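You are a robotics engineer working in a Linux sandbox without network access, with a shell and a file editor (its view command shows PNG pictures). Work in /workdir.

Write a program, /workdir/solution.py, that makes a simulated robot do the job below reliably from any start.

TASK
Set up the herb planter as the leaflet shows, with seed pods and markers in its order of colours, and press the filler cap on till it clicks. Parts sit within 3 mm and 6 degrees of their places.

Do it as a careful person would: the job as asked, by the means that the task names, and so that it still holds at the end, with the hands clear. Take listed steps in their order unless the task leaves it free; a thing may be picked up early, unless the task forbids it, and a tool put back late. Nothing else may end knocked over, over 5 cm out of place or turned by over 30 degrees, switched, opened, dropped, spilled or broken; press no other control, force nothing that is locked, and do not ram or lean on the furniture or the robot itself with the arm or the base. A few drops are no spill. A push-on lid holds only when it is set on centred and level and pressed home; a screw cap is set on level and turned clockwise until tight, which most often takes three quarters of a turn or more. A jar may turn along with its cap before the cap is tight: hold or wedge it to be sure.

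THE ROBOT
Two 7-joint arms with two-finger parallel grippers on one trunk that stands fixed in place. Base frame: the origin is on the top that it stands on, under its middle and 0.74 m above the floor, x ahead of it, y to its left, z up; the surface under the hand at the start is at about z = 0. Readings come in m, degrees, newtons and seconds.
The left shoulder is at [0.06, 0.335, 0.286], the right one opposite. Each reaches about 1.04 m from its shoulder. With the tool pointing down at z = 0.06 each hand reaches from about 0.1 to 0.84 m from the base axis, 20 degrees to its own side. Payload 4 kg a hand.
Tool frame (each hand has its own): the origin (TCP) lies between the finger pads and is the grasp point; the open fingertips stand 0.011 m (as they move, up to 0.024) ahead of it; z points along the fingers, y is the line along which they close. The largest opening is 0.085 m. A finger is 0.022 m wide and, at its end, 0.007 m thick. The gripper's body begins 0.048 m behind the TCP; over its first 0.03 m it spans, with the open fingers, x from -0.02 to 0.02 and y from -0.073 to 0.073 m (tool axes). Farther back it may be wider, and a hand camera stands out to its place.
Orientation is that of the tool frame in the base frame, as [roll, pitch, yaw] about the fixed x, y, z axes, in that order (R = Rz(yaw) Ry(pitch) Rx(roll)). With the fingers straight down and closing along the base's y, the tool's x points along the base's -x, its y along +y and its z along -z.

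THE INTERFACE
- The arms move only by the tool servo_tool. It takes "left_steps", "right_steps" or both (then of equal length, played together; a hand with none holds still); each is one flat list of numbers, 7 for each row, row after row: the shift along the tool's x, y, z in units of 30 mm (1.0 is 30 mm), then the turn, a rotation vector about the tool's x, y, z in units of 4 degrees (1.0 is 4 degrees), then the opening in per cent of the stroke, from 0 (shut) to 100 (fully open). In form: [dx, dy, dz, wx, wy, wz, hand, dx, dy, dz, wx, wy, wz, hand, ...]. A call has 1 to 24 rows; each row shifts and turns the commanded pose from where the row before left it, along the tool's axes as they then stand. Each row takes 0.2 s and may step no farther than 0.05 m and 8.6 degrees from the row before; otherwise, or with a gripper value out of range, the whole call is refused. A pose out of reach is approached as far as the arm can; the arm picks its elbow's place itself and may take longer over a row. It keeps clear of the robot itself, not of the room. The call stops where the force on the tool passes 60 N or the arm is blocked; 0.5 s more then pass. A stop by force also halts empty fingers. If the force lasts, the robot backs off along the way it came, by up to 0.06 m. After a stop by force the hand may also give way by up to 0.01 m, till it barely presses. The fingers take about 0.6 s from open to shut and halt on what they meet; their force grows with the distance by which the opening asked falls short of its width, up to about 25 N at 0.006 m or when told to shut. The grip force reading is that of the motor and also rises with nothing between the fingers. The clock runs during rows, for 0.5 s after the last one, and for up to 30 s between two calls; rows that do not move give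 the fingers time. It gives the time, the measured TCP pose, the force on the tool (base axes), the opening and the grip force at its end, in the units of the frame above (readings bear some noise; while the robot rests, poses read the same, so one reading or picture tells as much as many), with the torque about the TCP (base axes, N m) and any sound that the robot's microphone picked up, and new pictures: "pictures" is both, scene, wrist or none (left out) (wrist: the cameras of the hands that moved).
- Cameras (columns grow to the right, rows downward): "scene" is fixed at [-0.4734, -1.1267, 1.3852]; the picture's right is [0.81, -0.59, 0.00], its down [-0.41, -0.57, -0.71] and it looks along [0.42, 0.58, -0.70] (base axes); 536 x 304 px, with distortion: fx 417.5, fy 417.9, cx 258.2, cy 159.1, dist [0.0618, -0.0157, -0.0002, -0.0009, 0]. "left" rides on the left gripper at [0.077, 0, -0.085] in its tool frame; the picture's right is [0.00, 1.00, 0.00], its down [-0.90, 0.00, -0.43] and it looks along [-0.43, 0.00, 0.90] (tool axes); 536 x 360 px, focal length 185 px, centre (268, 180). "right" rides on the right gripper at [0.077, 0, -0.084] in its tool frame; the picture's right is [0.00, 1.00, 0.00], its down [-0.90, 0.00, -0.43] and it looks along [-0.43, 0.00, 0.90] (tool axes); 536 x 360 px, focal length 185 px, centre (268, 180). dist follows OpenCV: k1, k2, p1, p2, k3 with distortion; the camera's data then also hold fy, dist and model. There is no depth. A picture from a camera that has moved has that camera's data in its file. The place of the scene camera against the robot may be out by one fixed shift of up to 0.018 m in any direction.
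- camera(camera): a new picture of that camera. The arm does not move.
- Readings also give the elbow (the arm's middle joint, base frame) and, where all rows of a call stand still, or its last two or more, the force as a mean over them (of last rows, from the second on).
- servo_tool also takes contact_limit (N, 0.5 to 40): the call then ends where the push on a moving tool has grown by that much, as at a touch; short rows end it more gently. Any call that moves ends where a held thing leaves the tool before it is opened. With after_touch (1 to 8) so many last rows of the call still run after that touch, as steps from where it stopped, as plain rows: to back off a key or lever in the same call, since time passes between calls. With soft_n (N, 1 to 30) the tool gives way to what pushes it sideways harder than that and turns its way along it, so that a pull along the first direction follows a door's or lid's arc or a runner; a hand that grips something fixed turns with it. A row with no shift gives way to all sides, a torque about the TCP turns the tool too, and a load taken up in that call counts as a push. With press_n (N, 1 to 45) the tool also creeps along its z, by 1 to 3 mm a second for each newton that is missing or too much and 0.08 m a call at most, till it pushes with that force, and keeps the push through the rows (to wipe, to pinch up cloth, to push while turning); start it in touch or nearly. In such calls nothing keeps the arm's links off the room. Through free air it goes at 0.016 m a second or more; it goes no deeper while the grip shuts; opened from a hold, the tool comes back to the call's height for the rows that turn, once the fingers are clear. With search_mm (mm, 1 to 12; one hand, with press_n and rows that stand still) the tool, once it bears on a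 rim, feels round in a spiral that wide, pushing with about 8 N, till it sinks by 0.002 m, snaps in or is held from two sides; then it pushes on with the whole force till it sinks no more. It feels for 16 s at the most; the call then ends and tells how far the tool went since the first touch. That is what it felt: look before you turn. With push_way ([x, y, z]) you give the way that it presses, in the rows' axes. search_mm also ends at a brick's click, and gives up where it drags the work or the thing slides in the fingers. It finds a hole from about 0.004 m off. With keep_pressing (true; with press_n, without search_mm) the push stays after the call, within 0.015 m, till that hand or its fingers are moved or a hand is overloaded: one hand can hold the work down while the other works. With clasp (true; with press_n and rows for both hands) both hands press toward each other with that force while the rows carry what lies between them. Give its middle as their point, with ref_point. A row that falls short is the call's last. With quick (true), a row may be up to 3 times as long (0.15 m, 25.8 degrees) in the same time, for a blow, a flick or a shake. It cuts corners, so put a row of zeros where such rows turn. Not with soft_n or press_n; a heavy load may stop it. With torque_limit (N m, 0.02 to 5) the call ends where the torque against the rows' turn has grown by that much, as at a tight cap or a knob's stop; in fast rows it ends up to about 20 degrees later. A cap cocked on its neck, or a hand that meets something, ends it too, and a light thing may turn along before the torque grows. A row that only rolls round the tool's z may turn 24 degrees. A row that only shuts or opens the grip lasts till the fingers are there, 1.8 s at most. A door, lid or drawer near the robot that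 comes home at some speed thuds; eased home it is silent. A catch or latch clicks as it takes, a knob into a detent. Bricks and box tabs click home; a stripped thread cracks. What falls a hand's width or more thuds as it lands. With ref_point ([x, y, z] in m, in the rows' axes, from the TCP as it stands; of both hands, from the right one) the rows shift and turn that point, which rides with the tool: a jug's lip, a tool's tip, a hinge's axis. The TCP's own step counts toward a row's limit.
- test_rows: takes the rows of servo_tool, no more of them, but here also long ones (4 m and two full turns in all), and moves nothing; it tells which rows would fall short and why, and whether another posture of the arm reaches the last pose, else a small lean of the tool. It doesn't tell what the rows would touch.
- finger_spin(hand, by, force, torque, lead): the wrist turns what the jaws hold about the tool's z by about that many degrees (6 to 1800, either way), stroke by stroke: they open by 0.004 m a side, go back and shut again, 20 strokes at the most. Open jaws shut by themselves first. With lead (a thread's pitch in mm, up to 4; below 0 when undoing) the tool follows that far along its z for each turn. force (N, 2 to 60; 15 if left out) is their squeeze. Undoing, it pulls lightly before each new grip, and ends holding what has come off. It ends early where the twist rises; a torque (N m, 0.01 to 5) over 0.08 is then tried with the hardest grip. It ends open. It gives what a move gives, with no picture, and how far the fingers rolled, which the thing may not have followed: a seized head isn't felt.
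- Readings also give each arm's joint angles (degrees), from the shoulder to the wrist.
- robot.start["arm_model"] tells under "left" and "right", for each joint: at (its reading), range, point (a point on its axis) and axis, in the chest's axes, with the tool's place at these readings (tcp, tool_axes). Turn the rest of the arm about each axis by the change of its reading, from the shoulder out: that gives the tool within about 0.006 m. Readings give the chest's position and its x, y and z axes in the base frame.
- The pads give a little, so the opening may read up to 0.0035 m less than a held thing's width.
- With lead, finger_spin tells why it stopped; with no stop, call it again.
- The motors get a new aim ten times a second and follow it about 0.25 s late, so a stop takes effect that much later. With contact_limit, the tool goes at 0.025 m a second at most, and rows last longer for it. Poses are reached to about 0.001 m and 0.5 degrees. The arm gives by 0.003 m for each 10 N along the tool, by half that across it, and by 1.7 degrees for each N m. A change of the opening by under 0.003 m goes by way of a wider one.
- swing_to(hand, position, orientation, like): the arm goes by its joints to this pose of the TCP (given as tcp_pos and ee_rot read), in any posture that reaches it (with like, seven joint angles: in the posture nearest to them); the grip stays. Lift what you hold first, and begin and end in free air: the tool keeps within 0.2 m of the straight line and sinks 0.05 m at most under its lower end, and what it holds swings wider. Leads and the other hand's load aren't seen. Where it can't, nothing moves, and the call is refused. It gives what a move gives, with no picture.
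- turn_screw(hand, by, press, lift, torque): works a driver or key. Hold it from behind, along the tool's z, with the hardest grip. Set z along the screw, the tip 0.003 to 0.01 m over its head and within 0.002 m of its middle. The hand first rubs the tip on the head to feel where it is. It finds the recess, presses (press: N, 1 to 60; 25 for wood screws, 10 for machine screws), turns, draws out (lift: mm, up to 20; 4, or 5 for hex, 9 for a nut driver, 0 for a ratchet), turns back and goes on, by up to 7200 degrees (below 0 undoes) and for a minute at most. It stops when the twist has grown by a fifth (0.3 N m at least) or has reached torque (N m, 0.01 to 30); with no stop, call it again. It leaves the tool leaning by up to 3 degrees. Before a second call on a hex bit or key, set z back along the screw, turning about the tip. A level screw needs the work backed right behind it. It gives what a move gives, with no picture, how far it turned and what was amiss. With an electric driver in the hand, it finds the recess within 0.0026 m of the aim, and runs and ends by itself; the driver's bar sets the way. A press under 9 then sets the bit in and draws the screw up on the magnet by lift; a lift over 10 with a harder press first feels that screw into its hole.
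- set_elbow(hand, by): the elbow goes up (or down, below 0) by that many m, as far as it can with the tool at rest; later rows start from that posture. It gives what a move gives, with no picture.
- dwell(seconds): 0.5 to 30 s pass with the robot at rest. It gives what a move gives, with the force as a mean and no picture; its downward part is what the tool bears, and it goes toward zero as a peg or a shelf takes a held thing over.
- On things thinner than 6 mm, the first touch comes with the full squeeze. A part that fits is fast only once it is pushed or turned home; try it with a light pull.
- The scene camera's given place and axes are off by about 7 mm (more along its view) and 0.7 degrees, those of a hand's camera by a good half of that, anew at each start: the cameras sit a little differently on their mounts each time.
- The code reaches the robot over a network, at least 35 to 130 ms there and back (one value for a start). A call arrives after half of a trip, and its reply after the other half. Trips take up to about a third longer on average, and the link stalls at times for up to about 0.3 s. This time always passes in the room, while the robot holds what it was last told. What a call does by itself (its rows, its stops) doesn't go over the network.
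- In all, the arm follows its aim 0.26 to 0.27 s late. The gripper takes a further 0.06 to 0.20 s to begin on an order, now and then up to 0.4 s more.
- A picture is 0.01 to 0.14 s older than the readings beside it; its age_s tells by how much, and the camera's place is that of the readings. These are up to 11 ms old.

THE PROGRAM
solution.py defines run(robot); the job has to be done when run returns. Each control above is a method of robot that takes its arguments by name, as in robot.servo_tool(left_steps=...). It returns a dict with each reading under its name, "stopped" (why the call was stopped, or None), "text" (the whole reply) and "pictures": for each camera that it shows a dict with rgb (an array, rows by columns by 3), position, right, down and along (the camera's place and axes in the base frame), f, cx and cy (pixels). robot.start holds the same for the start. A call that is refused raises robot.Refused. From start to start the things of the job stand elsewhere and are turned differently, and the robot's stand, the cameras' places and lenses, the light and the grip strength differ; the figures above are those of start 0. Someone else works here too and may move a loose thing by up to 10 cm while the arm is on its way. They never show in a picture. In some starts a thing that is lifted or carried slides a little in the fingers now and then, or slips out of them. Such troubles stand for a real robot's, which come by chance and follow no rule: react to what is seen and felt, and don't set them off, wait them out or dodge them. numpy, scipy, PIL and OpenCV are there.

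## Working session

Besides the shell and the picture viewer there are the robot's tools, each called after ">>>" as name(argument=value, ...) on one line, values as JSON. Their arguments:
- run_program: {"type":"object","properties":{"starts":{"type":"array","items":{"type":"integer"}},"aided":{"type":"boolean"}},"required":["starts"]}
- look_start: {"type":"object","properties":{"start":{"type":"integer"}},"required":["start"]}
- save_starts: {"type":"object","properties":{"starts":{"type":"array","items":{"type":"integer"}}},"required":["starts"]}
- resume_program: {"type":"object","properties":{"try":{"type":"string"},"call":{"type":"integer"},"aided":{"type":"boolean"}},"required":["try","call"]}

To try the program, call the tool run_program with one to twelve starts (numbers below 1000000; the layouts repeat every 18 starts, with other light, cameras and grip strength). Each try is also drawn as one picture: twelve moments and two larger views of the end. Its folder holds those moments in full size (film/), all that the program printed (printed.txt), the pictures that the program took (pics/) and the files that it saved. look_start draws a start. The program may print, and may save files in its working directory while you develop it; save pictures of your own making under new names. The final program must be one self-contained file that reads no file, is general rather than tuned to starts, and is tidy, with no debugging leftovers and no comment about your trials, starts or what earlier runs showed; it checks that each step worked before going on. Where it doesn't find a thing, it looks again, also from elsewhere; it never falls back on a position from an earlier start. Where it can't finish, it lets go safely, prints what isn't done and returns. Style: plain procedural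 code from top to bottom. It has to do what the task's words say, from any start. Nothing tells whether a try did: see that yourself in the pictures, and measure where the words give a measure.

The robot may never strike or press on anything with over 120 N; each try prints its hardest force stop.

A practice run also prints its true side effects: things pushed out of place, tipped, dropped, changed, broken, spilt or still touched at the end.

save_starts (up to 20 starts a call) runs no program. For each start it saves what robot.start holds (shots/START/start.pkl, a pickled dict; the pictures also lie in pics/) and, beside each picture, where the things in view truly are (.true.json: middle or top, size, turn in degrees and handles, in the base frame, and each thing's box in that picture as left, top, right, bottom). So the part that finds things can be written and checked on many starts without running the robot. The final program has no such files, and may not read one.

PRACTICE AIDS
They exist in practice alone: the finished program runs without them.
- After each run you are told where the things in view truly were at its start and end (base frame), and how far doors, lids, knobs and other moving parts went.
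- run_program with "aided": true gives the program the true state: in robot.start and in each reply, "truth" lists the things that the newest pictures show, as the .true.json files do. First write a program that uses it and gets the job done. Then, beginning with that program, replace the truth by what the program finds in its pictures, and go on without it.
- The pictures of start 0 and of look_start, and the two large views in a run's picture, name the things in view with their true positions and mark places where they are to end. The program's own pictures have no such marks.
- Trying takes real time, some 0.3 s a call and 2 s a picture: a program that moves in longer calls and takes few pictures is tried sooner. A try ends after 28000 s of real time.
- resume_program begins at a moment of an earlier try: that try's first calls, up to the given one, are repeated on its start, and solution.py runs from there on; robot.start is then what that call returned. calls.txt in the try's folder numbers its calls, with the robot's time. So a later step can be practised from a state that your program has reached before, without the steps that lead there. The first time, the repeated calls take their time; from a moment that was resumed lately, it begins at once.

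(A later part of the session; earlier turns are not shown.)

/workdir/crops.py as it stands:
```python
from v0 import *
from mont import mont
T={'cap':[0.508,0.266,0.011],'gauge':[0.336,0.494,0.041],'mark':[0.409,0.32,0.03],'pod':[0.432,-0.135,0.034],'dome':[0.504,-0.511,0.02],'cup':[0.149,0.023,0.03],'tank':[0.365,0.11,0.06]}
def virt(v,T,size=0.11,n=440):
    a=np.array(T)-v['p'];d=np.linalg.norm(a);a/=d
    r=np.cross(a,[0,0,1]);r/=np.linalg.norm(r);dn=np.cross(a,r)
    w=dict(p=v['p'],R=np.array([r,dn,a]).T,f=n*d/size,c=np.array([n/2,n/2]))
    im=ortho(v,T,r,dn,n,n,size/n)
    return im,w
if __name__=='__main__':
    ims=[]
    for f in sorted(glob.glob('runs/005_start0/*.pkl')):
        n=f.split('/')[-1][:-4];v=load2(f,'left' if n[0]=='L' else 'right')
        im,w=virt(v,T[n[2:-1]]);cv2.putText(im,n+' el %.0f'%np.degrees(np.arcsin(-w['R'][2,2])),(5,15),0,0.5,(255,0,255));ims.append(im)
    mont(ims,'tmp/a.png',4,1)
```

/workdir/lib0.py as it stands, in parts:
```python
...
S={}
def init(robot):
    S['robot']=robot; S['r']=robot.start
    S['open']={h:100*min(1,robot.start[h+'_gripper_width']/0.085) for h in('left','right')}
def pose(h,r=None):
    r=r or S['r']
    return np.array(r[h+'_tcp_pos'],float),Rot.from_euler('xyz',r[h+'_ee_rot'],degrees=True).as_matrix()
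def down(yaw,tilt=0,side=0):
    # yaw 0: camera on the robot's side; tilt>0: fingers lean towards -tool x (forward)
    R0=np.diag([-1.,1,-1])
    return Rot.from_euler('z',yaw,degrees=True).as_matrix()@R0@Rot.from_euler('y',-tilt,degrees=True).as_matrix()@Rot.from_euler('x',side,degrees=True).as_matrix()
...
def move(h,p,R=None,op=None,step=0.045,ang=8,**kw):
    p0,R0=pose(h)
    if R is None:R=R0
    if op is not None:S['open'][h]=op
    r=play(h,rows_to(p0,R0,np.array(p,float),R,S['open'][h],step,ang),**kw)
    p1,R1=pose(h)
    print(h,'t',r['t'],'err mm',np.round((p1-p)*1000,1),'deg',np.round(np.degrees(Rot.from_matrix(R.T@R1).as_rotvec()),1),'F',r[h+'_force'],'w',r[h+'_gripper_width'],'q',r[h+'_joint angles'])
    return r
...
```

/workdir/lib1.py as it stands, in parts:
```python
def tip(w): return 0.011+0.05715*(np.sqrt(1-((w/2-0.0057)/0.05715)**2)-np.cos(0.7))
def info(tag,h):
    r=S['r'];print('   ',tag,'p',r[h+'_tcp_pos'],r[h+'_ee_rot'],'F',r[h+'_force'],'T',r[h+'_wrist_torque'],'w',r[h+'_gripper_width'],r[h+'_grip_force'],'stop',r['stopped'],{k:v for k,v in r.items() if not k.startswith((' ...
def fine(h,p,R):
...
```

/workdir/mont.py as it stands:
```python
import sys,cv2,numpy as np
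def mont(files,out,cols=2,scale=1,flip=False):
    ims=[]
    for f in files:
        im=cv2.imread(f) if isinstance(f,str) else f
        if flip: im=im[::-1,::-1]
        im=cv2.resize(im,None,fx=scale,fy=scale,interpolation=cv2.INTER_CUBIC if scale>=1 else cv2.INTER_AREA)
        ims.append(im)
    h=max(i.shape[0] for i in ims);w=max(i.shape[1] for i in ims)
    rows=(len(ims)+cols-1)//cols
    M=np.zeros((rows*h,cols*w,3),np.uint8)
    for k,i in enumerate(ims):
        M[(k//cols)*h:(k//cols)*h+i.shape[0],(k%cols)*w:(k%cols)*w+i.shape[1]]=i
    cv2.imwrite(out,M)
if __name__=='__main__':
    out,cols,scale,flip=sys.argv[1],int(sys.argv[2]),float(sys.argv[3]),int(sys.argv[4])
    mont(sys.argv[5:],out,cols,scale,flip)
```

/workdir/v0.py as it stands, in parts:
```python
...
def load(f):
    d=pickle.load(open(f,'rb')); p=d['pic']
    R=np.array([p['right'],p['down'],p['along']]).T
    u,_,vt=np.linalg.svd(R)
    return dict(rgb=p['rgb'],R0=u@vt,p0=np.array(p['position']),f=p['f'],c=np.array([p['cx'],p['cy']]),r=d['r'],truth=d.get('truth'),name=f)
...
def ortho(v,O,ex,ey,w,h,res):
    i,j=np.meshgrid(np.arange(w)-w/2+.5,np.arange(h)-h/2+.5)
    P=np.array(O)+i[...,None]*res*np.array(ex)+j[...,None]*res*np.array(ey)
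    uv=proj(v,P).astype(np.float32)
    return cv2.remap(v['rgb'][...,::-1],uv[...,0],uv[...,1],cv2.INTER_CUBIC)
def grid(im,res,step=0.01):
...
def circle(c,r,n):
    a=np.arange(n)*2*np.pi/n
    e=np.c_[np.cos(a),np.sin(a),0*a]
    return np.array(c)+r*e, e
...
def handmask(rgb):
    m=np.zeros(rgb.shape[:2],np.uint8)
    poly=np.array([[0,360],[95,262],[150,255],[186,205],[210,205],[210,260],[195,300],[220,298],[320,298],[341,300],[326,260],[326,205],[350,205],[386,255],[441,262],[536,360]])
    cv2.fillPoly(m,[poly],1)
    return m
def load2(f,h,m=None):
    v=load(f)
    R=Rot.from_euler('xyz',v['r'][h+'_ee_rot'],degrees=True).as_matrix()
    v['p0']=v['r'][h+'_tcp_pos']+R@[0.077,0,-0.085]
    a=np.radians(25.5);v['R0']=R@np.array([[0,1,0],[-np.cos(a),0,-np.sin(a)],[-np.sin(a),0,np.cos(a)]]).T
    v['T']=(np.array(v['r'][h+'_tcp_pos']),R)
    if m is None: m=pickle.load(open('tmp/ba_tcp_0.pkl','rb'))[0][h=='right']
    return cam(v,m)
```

View /workdir/tmp/a.png

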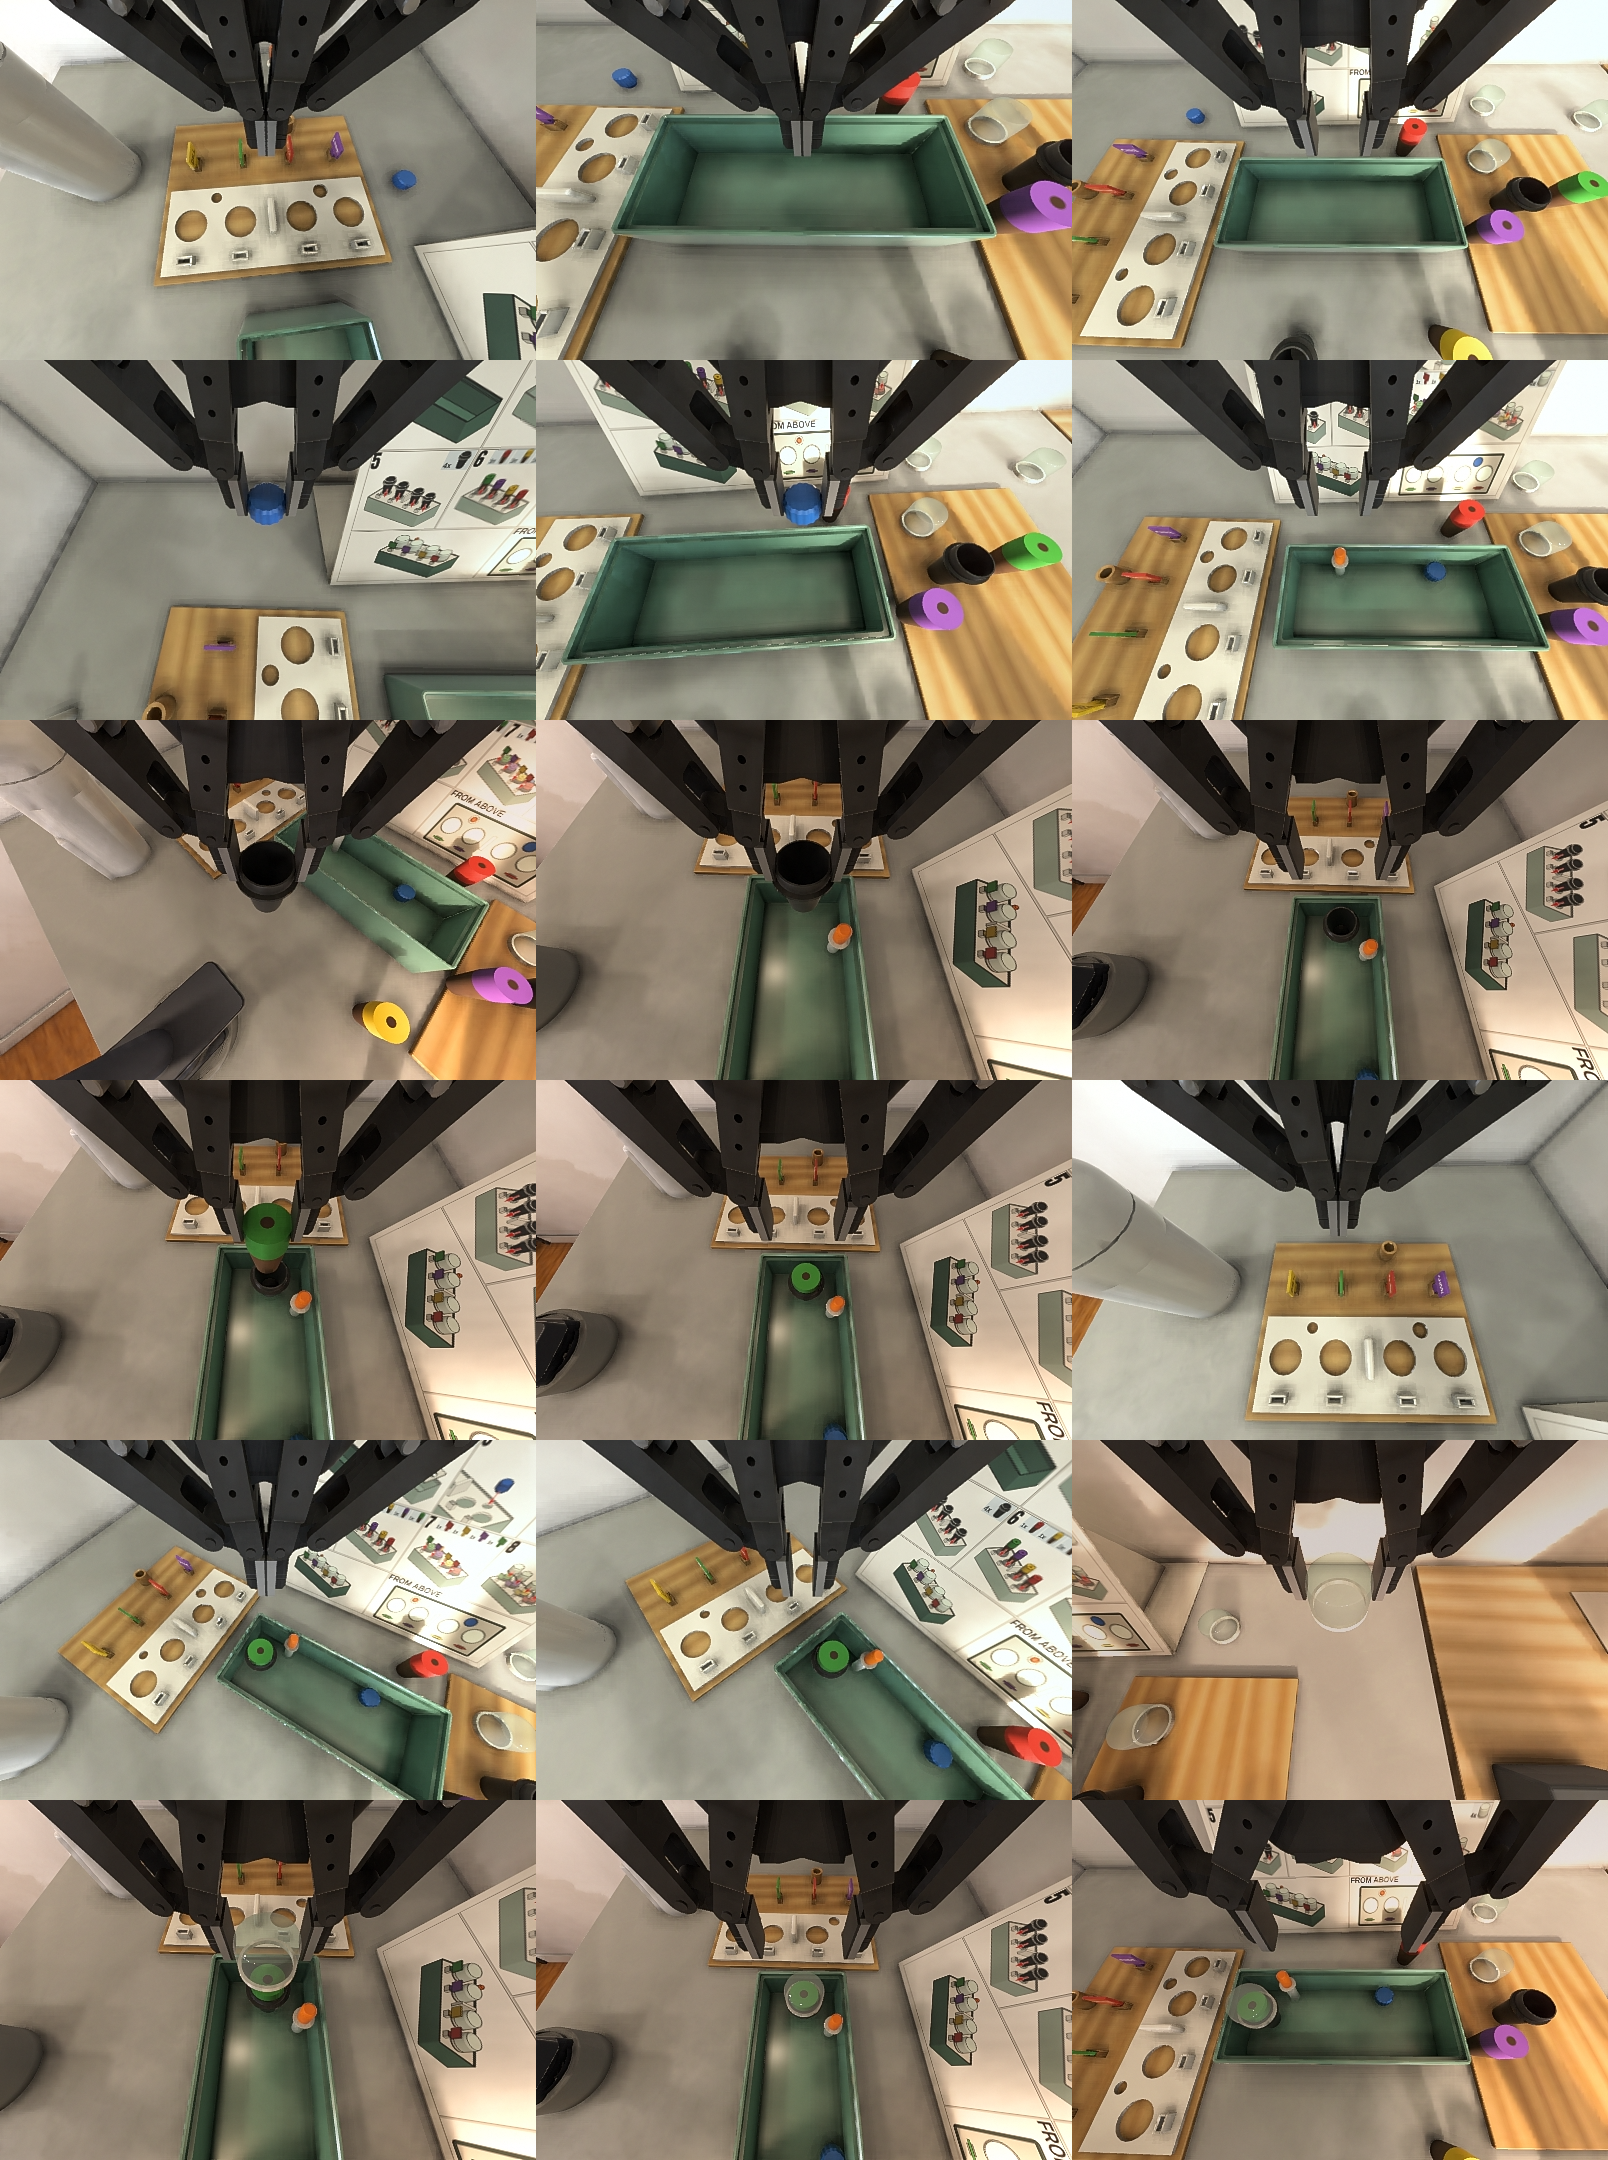

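```bash
cd /workdir; grep "^left t" runs/006_start0/printed.txt | head -12 | cut -c1-190; python3 - <<'E'
from v0 import *
from mont import mont
from crops import virt
ims=[]
for n in ['R_cap','R_gauge','L_cup','L_pod','L_dome','L_g100','L_g70','L_g30','L_gside']:
    h='left' if n[0]=='L' else 'right';o='right' if h=='left' else 'left'
    v=load2(f'runs/006_start0/{n}.pkl',h)
    p=np.array(v['r'][o+'_tcp_pos']);R=Rot.from_euler('xyz',v['r'][o+'_ee_rot'],degrees=True).as_matrix()
    a=p-v['p'];a-=R[:,2]*(a@R[:,2]);a/=np.linalg.norm(a);ex=np.cross(R[:,2],a)
    big=n[2]=='g' and n!='R_gauge'
    res=0.0005 if big else 0.00025
    im=grid(ortho(v,p+R[:,2]*(-0.06 if big else 0.03),ex,R[:,2],480,480,res),res,0.02 if big else 0.01)
    cv2.putText(im,n+' %.0f %.3f w%.4f'%(np.degrees(np.arccos(abs(ex@R[:,1]))),np.linalg.norm(p-v['p']),v['r'][o+'_gripper_width']),(150,460),0,0.6,(255,0,255),2)
    ims.append(im)
mont(ims,'tmp/a.png',3,1.2)
E
```

```text
left t 7.5 err mm [ 9.5 32.8 15.4] deg [ 0.4 -0.3 10.2] F [-1.0, 0.5, 0.1] w 0.0356 q [61.2, 76.1, 140.6, 126.2, -44.5, 117.3, -175.4]
left t 8.3 err mm [  7.2  31.1 114.5] deg [0.2 0.3 9.4] F [0.6, -0.1, -0.2] w 0.0356 q [61.0, 77.1, 139.9, 127.6, -45.1, 117.3, -175.5]
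left t 9.1 err mm [  5.1  29.8 104.4] deg [0.2 0.2 8.9] F [0.4, 0.6, 0.3] w 0.0356 q [61.1, 78.4, 139.5, 129.1, -45.7, 117.1, -175.5]
left t 9.9 err mm [ 4.6 29.  98.5] deg [0.2 0.2 8.5] F [0.7, 0.2, 0.8] w 0.0356 q [61.1, 79.2, 139.3, 129.8, -46.2, 117.1, -175.8]
left t 10.6 err mm [ 4.8 28.8 92. ] deg [0.5 0.4 8.1] F [-0.6, -0.1, 0.2] w 0.0356 q [60.9, 79.9, 138.9, 130.8, -46.8, 116.9, -175.7]
left t 11.4 err mm [ 2.8 28.  81.5] deg [0.5 0.4 7.4] F [-0.6, -0.3, -1.0] w 0.0356 q [60.5, 81.7, 138.9, 132.2, -47.4, 117.5, -175.3]
left t 12.2 err mm [  1.9  27.  123.7] deg [0.4 0.4 7.4] F [-0.2, 0.8, 0.2] w 0.0356 q [60.6, 82.7, 138.4, 133.1, -48.1, 117.4, -175.3]
left t 13.0 err mm [  0.6  25.8 113.5] deg [0.7 0.6 6.6] F [-0.2, -1.3, -0.1] w 0.0356 q [60.6, 83.9, 137.9, 134.6, -49.1, 117.4, -175.5]
left t 13.8 err mm [ -0.6  25.5 103.5] deg [0.8 0.5 6.2] F [0.2, -0.5, 0.1] w 0.0356 q [60.5, 85.3, 137.3, 135.9, -50.0, 117.4, -175.6]
left t 14.6 err mm [-1.9 25.1 92.1] deg [0.7 0.5 6.1] F [-0.4, -0.1, 0.3] w 0.0356 q [60.5, 86.8, 136.3, 137.2, -51.3, 117.3, -175.3]
left t 15.4 err mm [-1.5 25.  88.3] deg [0.8 0.6 5.6] F [-0.2, 0.9, -0.1] w 0.0356 q [60.4, 87.4, 136.0, 137.6, -51.8, 117.5, -175.7]
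left t 18.5 err mm [-3.1 24.9 54.8] deg [1.  0.7 5.7] F [0.1, -0.5, 0.5] w 0.0 q [60.5, 87.6, 135.9, 138.3, -52.0, 117.2, -175.4]
```

View /workdir/tmp/a.png

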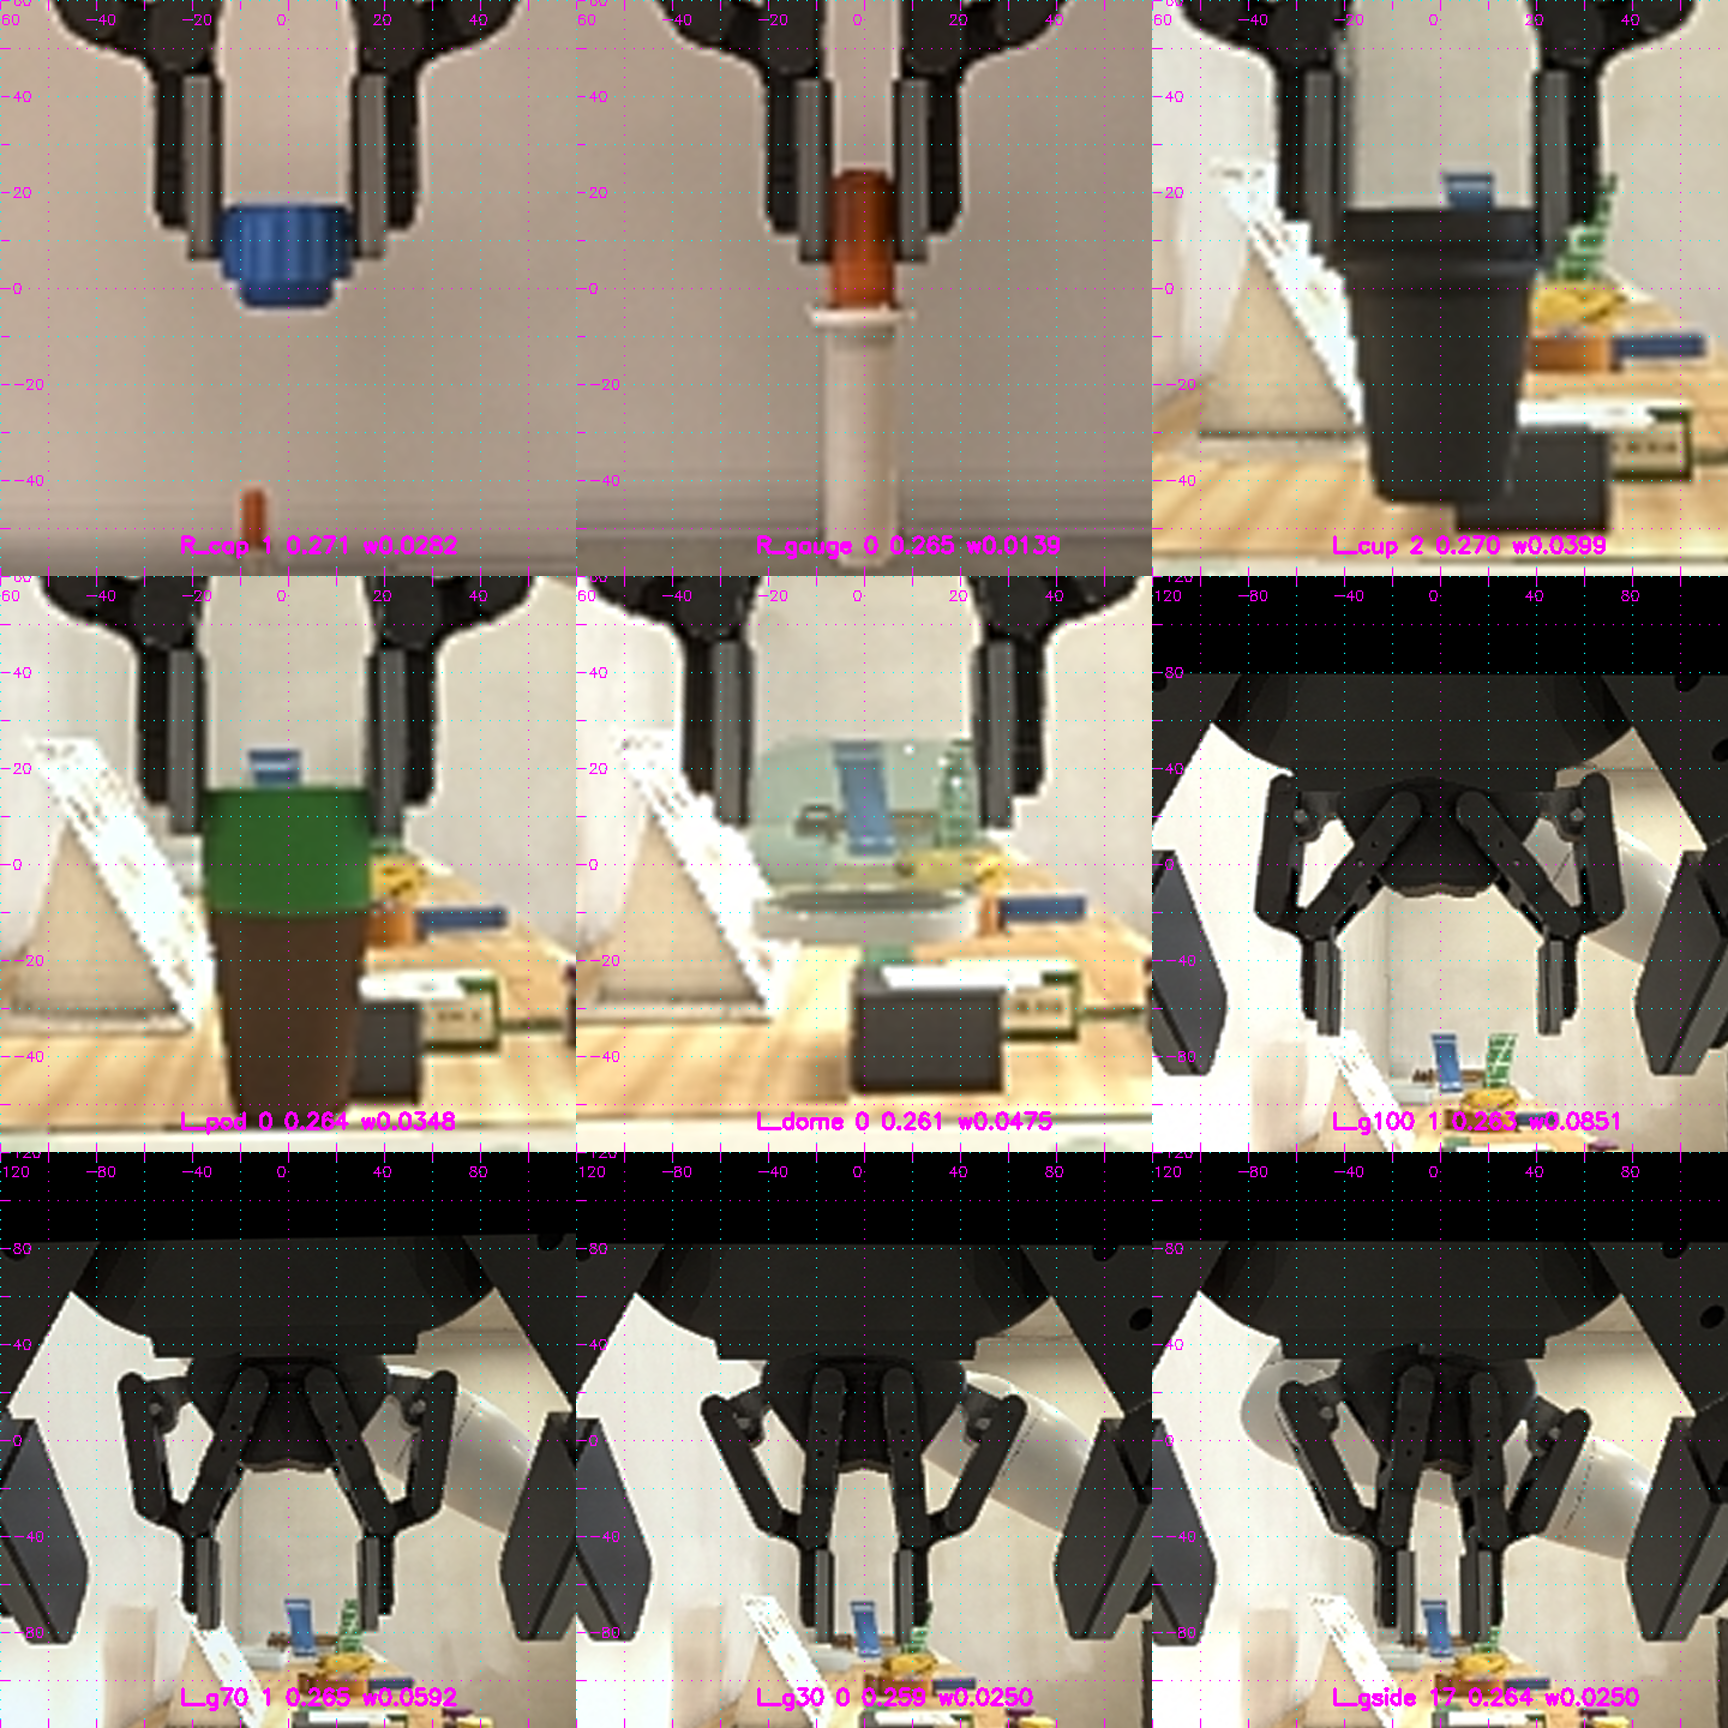

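```bash
cd /workdir
cat lib0.py lib1.py > solution.py; cat >> solution.py <<'E'
def swivel(h):
    p,R=pose(h);Sh=np.array([0.06,0.33 if h=='left' else -0.33,0.286]);W=p-0.3095*R[:,2];u=(W-Sh)/np.linalg.norm(W-Sh)
    e=np.array(S['r'][h+'_elbow'])-Sh;e-=u*(e@u);z=np.array([0,0,1.])-u*u[2];l=np.cross(z,u)
    return round(float(np.degrees(np.arctan2(e@l,e@z))))
def run(robot):
    init(robot);t0=time.time()
    import builtins
    h='right';Sh=np.array([0.06,-0.33,0])
    def at(az,r,z): return Sh+[r*np.cos(np.radians(az)),r*np.sin(np.radians(az)),z]
    def turn(yaw0,yaw1,p):
        n=int(abs(yaw1-yaw0)//100)+1
        for k in range(n): move(h,p,down(yaw0+(yaw1-yaw0)*(k+1)/n))
    move('left',[0.40,0.35,0.3],down(-60));print('SW left',swivel('left'))
    p=at(10,0.42,0.2);yaw=0
    move(h,at(45,0.42,0.3),down(-30));yaw=-30
    for psi in(-90,-60,-30,-120,-180,-240,-300,-330):
        turn(yaw,10+psi,p);yaw=10+psi;o=[swivel(h)]
        for k in range(4):
            move(h,p+[0,0,0.02*(k%2==0)],down(yaw));o.append(swivel(h))
        print('SW psi',psi,o,S['r']['right_joint angles'],time.time()-t0)
    r=robot.set_elbow(hand=h,by=0.3);S['r']=r;print('SW set',swivel(h),r['stopped'],r['t'],r[h+'_tcp_pos'],p);o=[]
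    for k in range(4):
        move(h,p+[0,0,0.02*(k%2==0)],down(yaw));o.append(swivel(h))
    print('SW after set',o)
    p0,R0=pose(h)
    r=robot.test_rows(right_steps=[0,0,0,0,0,10,100,0,0,-1,0,0,0,100,30,0,0,0,0,0,100]);print('SW',r)
    e=Rot.from_matrix(down(-60)).as_euler('xyz',degrees=True)
    r=robot.swing_to(hand=h,position=list(p),orientation=list(e),like=[10,20,0,100,0,60,110]);S['r']=r;print('SW swing',swivel(h),r['stopped'],r['t'],r[h+'_tcp_pos'],r[h+'_joint angles']);o=[]
    for k in range(4):
        move(h,p+[0,0,0.02*(k%2==0)],down(-60));o.append(swivel(h))
    print('SW after swing',o)
    for az,rr,z in[(60,0.6,0.15),(60,0.3,0.15),(0,0.27,0.15),(-60,0.3,0.15),(-40,0.55,0.15),(0,0.45,0.15)]:
        move(h,at(az,rr,z),down(az-90));o=[swivel(h)]
        for k in range(4):
            move(h,at(az,rr,z)+[0,0,0.02*(k%2==0)]);o.append(swivel(h))
        print('SW',az,rr,o,S['r']['right_joint angles'],time.time()-t0)
E
```

```text
(no output)
```

>>> run_program(starts=[0])

```text
start 0: the program ran to its end; ended at 105 s after 83 calls; force stops 0; side effects: none; picture: runs/007_start0/film.png
truly, at the start (base frame, m): planter deck middle [0.302, 0.226, 0.025], turned -1.0 degrees; pod cup middle [0.108, -0.499, 0.03], turned 29.0 degrees; basil seed pod middle [0.333, -0.338, 0.042], turned 68.0 degrees; sprouting dome middle [0.241, -0.445, 0.028], turned -80.0 degrees; basil marker middle [0.269, 0.323, 0.03], turned -91.0 degrees; pod cup middle [0.046, -0.214, 0.03], turned -127.0 degrees; chive seed pod middle [0.281, -0.21, 0.042], turned 79.0 degrees; sprouting dome middle [0.545, -0.317, 0.02], turned -100.0 degrees; chive marker middle [0.409, 0.32, 0.03], turned -91.0 degrees; pod cup middle [0.149, 0.023,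 0.03], turned -122.0 degrees; dill seed pod middle [0.162, -0.141, 0.034], turned 136.0 degrees; sprouting dome middle [0.504, -0.511, 0.02], turned -29.0 degrees; dill marker middle [0.199, 0.324, 0.03], turned -91.0 degrees; pod cup middle [0.327, -0.27, 0.038], turned -96.0 degrees; thyme seed pod middle [0.432, -0.135, 0.034], turned -42.0 degrees; sprouting dome middle [0.405, -0.265, 0.028], turned -116.0 degrees
truly, at the end (base frame, m): planter deck middle [0.302, 0.226, 0.025], turned -1.0 degrees; pod cup middle [0.108, -0.499, 0.03], turned 29.0 degrees; basil seed pod middle [0.333, -0.338, 0.042], turned 68.0 degrees; sprouting dome middle [0.241, -0.445, 0.028], turned -80.0 degrees; basil marker middle [0.269, 0.323, 0.03], turned -91.0 degrees; pod cup middle [0.046, -0.214, 0.03], turned -127.0 degrees; chive seed pod middle [0.281, -0.21, 0.042], turned 79.0 degrees; sprouting dome middle [0.545, -0.317, 0.02], turned -100.0 degrees; chive marker middle [0.409, 0.32, 0.03], turned -91.0 degrees; pod cup middle [0.149, 0.023, 0.03], turned -122.0 degrees; sprouting dome middle [0.504, -0.511, 0.02], turned -29.0 degrees; dill marker middle [0.199, 0.324, 0.03], turned -91.0 degrees; pod cup middle [0.327, -0.27, 0.038], turned -96.0 degrees; thyme seed pod middle [0.432, -0.135, 0.034], turned -42.0 degrees; sprouting dome middle [0.405, -0.265, 0.028], turned -116.0 degrees; thyme marker middle [0.339, 0.321, 0.03], turned -91.0 degrees
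 -1.7, 44.2, 92.7]
right t 84.7 err mm [-1.   0.6  1. ] deg [ 0.2 -0.1 -0. ] F [-0.5, 0.3, 0.2] w 0.0851 q [8.3, 9.0, 9.6, 131.1, -2.4, 40.0, 93.1]
SW 0 0.27 [1, 0, 0, 0, 1] [8.3, 9.0, 9.6, 131.1, -2.4, 40.0, 93.1] 85.24094343185425
right t 87.6 err mm [1.9 1.8 1.1] deg [0.1 0.2 0.1] F [-0.4, 0.4, -1.2] w 0.0851 q [-27.8, 14.1, 38.6, 127.0, -13.2, 42.8, 105.2]
right t 89.2 err mm [ 0.5 -0.7 -0.4] deg [0. 0. 0.] F [0.4, -0.2, -0.6] w 0.0851 q [-26.8, 11.8, 39.5, 124.9, -10.5, 46.5, 102.9]
right t 90.0 err mm [-1.5  0.5 -0.7] deg [ 0.1 -0.1  0. ] F [0.1, -0.4, 0.8] w 0.0851 q [-28.7, 14.4, 38.3, 127.1, -13.3, 42.5, 106.0]
right t 90.8 err mm [ 1.5  0.6 -0.1] deg [-0.2  0.1 -0. ] F [1.0, 0.4, 0.5] w 0.0851 q [-26.7, 11.5, 39.2, 125.1, -10.3, 46.5, 102.4]
right t 91.5 err mm [-1.8 -1.  -1.5] deg [ 0.2 -0.1  0. ] F [-0.8, -0.6, -0.2] w 0.0851 q [-29.3, 14.6, 38.0, 127.0, -13.4, 42.5, 106.3]
SW -60 0.3 [10, 7, 9, 8, 9] [-29.3, 14.6, 38.0, 127.0, -13.4, 42.5, 106.3] 91.88927841186523
right t 94.4 err mm [-0.6  0.2  1. ] deg [-0.2 -0.2 -0.1] F [-0.1, -0.3, -0.1] w 0.0851 q [-25.0, 41.6, 27.2, 78.7, -19.5, 64.1, 104.9]
right t 96.0 err mm [ 0.5 -0.7 -1.2] deg [0. 0. 0.] F [-0.6, 0.1, -0.6] w 0.0851 q [-25.1, 40.7, 27.3, 76.8, -18.8, 66.8, 104.2]
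right t 96.7 err mm [-0.4 -0.1 -0.4] deg [ 0.1 -0.   0. ] F [0.3, -0.3, -0.1] w 0.0851 q [-25.3, 41.7, 26.7, 78.6, -19.2, 64.0, 104.6]
right t 97.5 err mm [-0.4  1.  -0.5] deg [-0.1  0.  -0. ] F [0.3, 0.5, -0.2] w 0.0851 q [-24.4, 40.5, 28.3, 77.3, -19.4, 66.8, 104.6]
right t 98.3 err mm [ 0.3 -1.9  0.3] deg [ 0.1 -0.   0. ] F [0.2, -1.2, -0.4] w 0.0851 q [-25.0, 42.0, 27.6, 78.2, -19.9, 64.5, 105.1]
SW -40 0.55 [18, 18, 17, 17, 17] [-25.0, 42.0, 27.6, 78.2, -19.9, 64.5, 105.1] 98.48893713951111
right t 101.3 err mm [-2.6  1.2  1.3] deg [-0.2 -0.1 -0. ] F [0.1, 0.6, -0.6] w 0.0851 q [11.9, 28.7, 17.2, 100.4, -10.3, 52.2, 99.6]
right t 102.8 err mm [ 0.4  0.4 -0.5] deg [ 0.1 -0.   0. ] F [0.2, 0.3, 0.4] w 0.0851 q [11.9, 27.6, 17.3, 98.4, -9.6, 55.3, 99.0]
right t 103.6 err mm [ 1.8 -0.1  1.6] deg [0. 0. 0.] F [0.0, 0.2, 0.3] w 0.0851 q [11.4, 29.2, 16.7, 99.5, -10.1, 52.7, 99.5]
right t 104.4 err mm [ 0.   0.6 -1.7] deg [-0.1 -0.   0.1] F [0.6, 0.9, 0.3] w 0.0851 q [11.6, 27.6, 16.9, 98.6, -9.4, 55.0, 98.8]
right t 105.2 err mm [ 1.5 -0.6  1.7] deg [ 0.1  0.  -0.1] F [0.7, -0.9, 0.1] w 0.0851 q [11.0, 29.2, 16.4, 99.5, -9.9, 52.6, 99.3]
SW 0 0.45 [8, 7, 7, 7, 7] [11.0, 29.2, 16.4, 99.5, -9.9, 52.6, 99.3] 105.05064558982849
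```

```bash
cd /workdir; grep SW runs/007_start0/printed.txt | cut -c1-900; grep "^right t" runs/007_start0/printed.txt | cut -c1-70 | sed -n '2,18p'; tail -1 runs/007_start0/calls.txt
python3 - <<'E'
from v0 import *
from mont import mont
import json
ims=[]
for s in range(18):
    st=pickle.load(open(f'shots/{s}/start.pkl','rb'))
    th={(t['name'],tuple(t['centre'])):t for c in ['scene','left','right'] for t in json.load(open(f'shots/{s}/pics/000_{c}.true.json'))['things']}
    out=np.zeros((300,440,3),np.uint8);best=np.full((300,440),9.)
    for h in('left','right'):
        p=st['pictures'][h];v=dict(rgb=p['rgb']*(1-handmask(p['rgb']))[...,None],p=p['position'],R=np.array([p['right'],p['down'],p['along']]).T,f=p['f'],c=np.array([268,180]))
        im=ortho(v,[0.4,0,0],[0,-1,0],[-1,0,0],440,300,0.00375)
        y=-(np.arange(440)-220)*0.00375;d=np.abs(y-v['p'][1])[None]+0*best+9*(im.sum(2)==0)
        out[d<best]=im[d<best];best=np.minimum(d,best)
    P=lambda x,y:(int(220-y/0.00375),int(150-(x-0.4)/0.00375))
    for k in th: cv2.circle(out,P(*k[1][:2]),3,(255,0,255),1)
    for y in(-.33,.33): cv2.circle(out,P(0.06,y),12,(255,255,0),1);cv2.circle(out,P(0.06,y),int(.24/.00375),(255,255,0),1)
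    for y in np.arange(-.8,.81,.1): cv2.line(out,P(0.95,y),P(0.92 if abs(y)>.01 else .88,y),(0,255,255))
    cv2.putText(out,str(s),(5,290),0,0.6,(0,255,255));ims.append(out)
mont(ims,'tmp/a.png',4,1)
E
```

```text
SW left 0
SW psi -90 [9, 8, 8, 9, 9] [28.0, 22.3, 25.0, 101.5, -11.0, 58.5, 101.0] 8.98639464378357
SW psi -60 [6, 6, 6, 6, 6] [22.6, 21.9, 17.8, 101.4, -7.5, 57.9, 127.9] 13.512152194976807
SW psi -30 [2, 3, 3, 3, 3] [17.5, 21.4, 10.8, 101.1, -4.7, 58.0, 155.3] 18.5364031791687
SW psi -120 [12, 13, 13, 12, 12] [32.3, 22.8, 31.1, 101.9, -13.5, 59.0, 74.1] 24.67289447784424
SW psi -180 [21, 20, 21, 20, 20] [42.8, 26.2, 46.6, 101.7, -21.0, 61.3, 21.3] 30.230990409851074
SW psi -240 [31, 31, 32, 31, 32] [51.6, 31.6, 63.1, 102.2, -30.8, 66.1, -28.8] 36.351781368255615
SW psi -300 [47, 46, 46, 46, 47] [57.8, 40.4, 79.3, 102.5, -41.5, 73.7, -77.4] 41.43461513519287
SW psi -330 [55, 54, 54, 55, 54] [58.5, 45.1, 85.5, 102.5, -46.4, 78.4, -102.6] 46.27945137023926
SW set 14 None 47.1 [0.4734, -0.2584, 0.1997] [ 0.47361926 -0.25706777  0.2       ]
SW after set [12, 13, 13, 13]
SW {'stopped': None, 'text': "right hand would fall short: row 3 (row 3: the arm would meet the robot's body; short by 0.64 m and 0.0 degrees; another posture of the arm reaches the last pose)", 'right hand would fall short': "row 3 (row 3: the arm would meet the robot's body; short by 0.64 m and 0.0 degrees; another posture of the arm reaches the last pose)", 'pictures': {}}
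SW swing -2 None 63.4 [0.4735, -0.2572, 0.1997] [8.1, 21.6, -2.3, 100.7, 1.1, 57.8, 108.9]
SW after swing [-2, -3, -2, -3]
SW 60 0.6 [-10, -12, -11, -11, -11] [54.1, 47.7, -12.6, 64.1, 10.1, 69.3, 83.7] 72.12859058380127
SW 60 0.3 [-6, -4, -6, -5, -5] [47.0, 13.7, -15.3, 125.6, 5.5, 41.4, 84.0] 79.22522068023682
SW 0 0.27 [1, 0, 0, 0, 1] [8.3, 9.0, 9.6, 131.1, -2.4, 40.0, 93.1] 85.24094343185425
SW -60 0.3 [10, 7, 9, 8, 9] [-29.3, 14.6, 38.0, 127.0, -13.4, 42.5, 106.3] 91.88927841186523
SW -40 0.55 [18, 18, 17, 17, 17] [-25.0, 42.0, 27.6, 78.2, -19.9, 64.5, 105.1] 98.48893713951111
SW 0 0.45 [8, 7, 7, 7, 7] [11.0, 29.2, 16.4, 99.5, -9.9, 52.6, 99.3] 105.05064558982849
right t 5.7 err mm [-1.5  1.4 -1. ] deg [-0.1  0.3  0. ] F [0.5, 0.2, 
right t 6.5 err mm [-0.3  0.1  1.2] deg [ 0.  -0.2  0.1] F [-0.2, 0.0,
right t 7.2 err mm [ 0.9 -1.1  0.5] deg [ 0.2 -0.3  0.1] F [0.0, -0.5,
right t 8.0 err mm [0.8 0.3 0.3] deg [-0.3  0.1  0. ] F [-0.3, 0.6, -0
right t 8.8 err mm [-0.   0.6 -0.6] deg [-0.1  0.1  0.1] F [-0.1, 0.4,
right t 10.2 err mm [ 0.1 -0.8  1. ] deg [ 0.  -0.  -0.1] F [0.2, -0.4
right t 11.0 err mm [-0.1  0.4 -0.3] deg [0.  0.  0.1] F [-0.3, 0.6, -
right t 11.8 err mm [ 1.1 -0.5 -0.9] deg [ 0.2  0.2 -0.3] F [0.2, 0.3,
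right t 12.6 err mm [-0.2  2.1  0.9] deg [ 0.  -0.2 -0. ] F [0.6, -0.9
right t 13.3 err mm [ 0.5 -2.2 -1.6] deg [ 0.1 -0.1  0. ] F [0.0, 0.8,
right t 14.7 err mm [-0.3  0.8  0.3] deg [-0.1 -0.   0.1] F [-0.3, -0.
right t 15.6 err mm [-0.1  0.2  1. ] deg [-0.1 -0.   0.3] F [-0.4, 0.9
right t 16.4 err mm [-0.7  1.3 -0.2] deg [ 0.   0.1 -0.2] F [0.7, -1.2
right t 17.2 err mm [-0.2 -0.8  0.4] deg [-0.1  0.  -0.2] F [-1.4, 0.2
right t 18.0 err mm [-0.6 -1.8  0.1] deg [ 0.   0.1 -0.2] F [0.2, 0.4,
right t 21.0 err mm [ 1.2 -0.  -0.5] deg [0.  0.  0.3] F [-0.3, -0.4, 
right t 21.8 err mm [-0.   1.7  0.8] deg [-0.1 -0.   0.1] F [-0.3, -0.
83 105.2 s servo_tool
```

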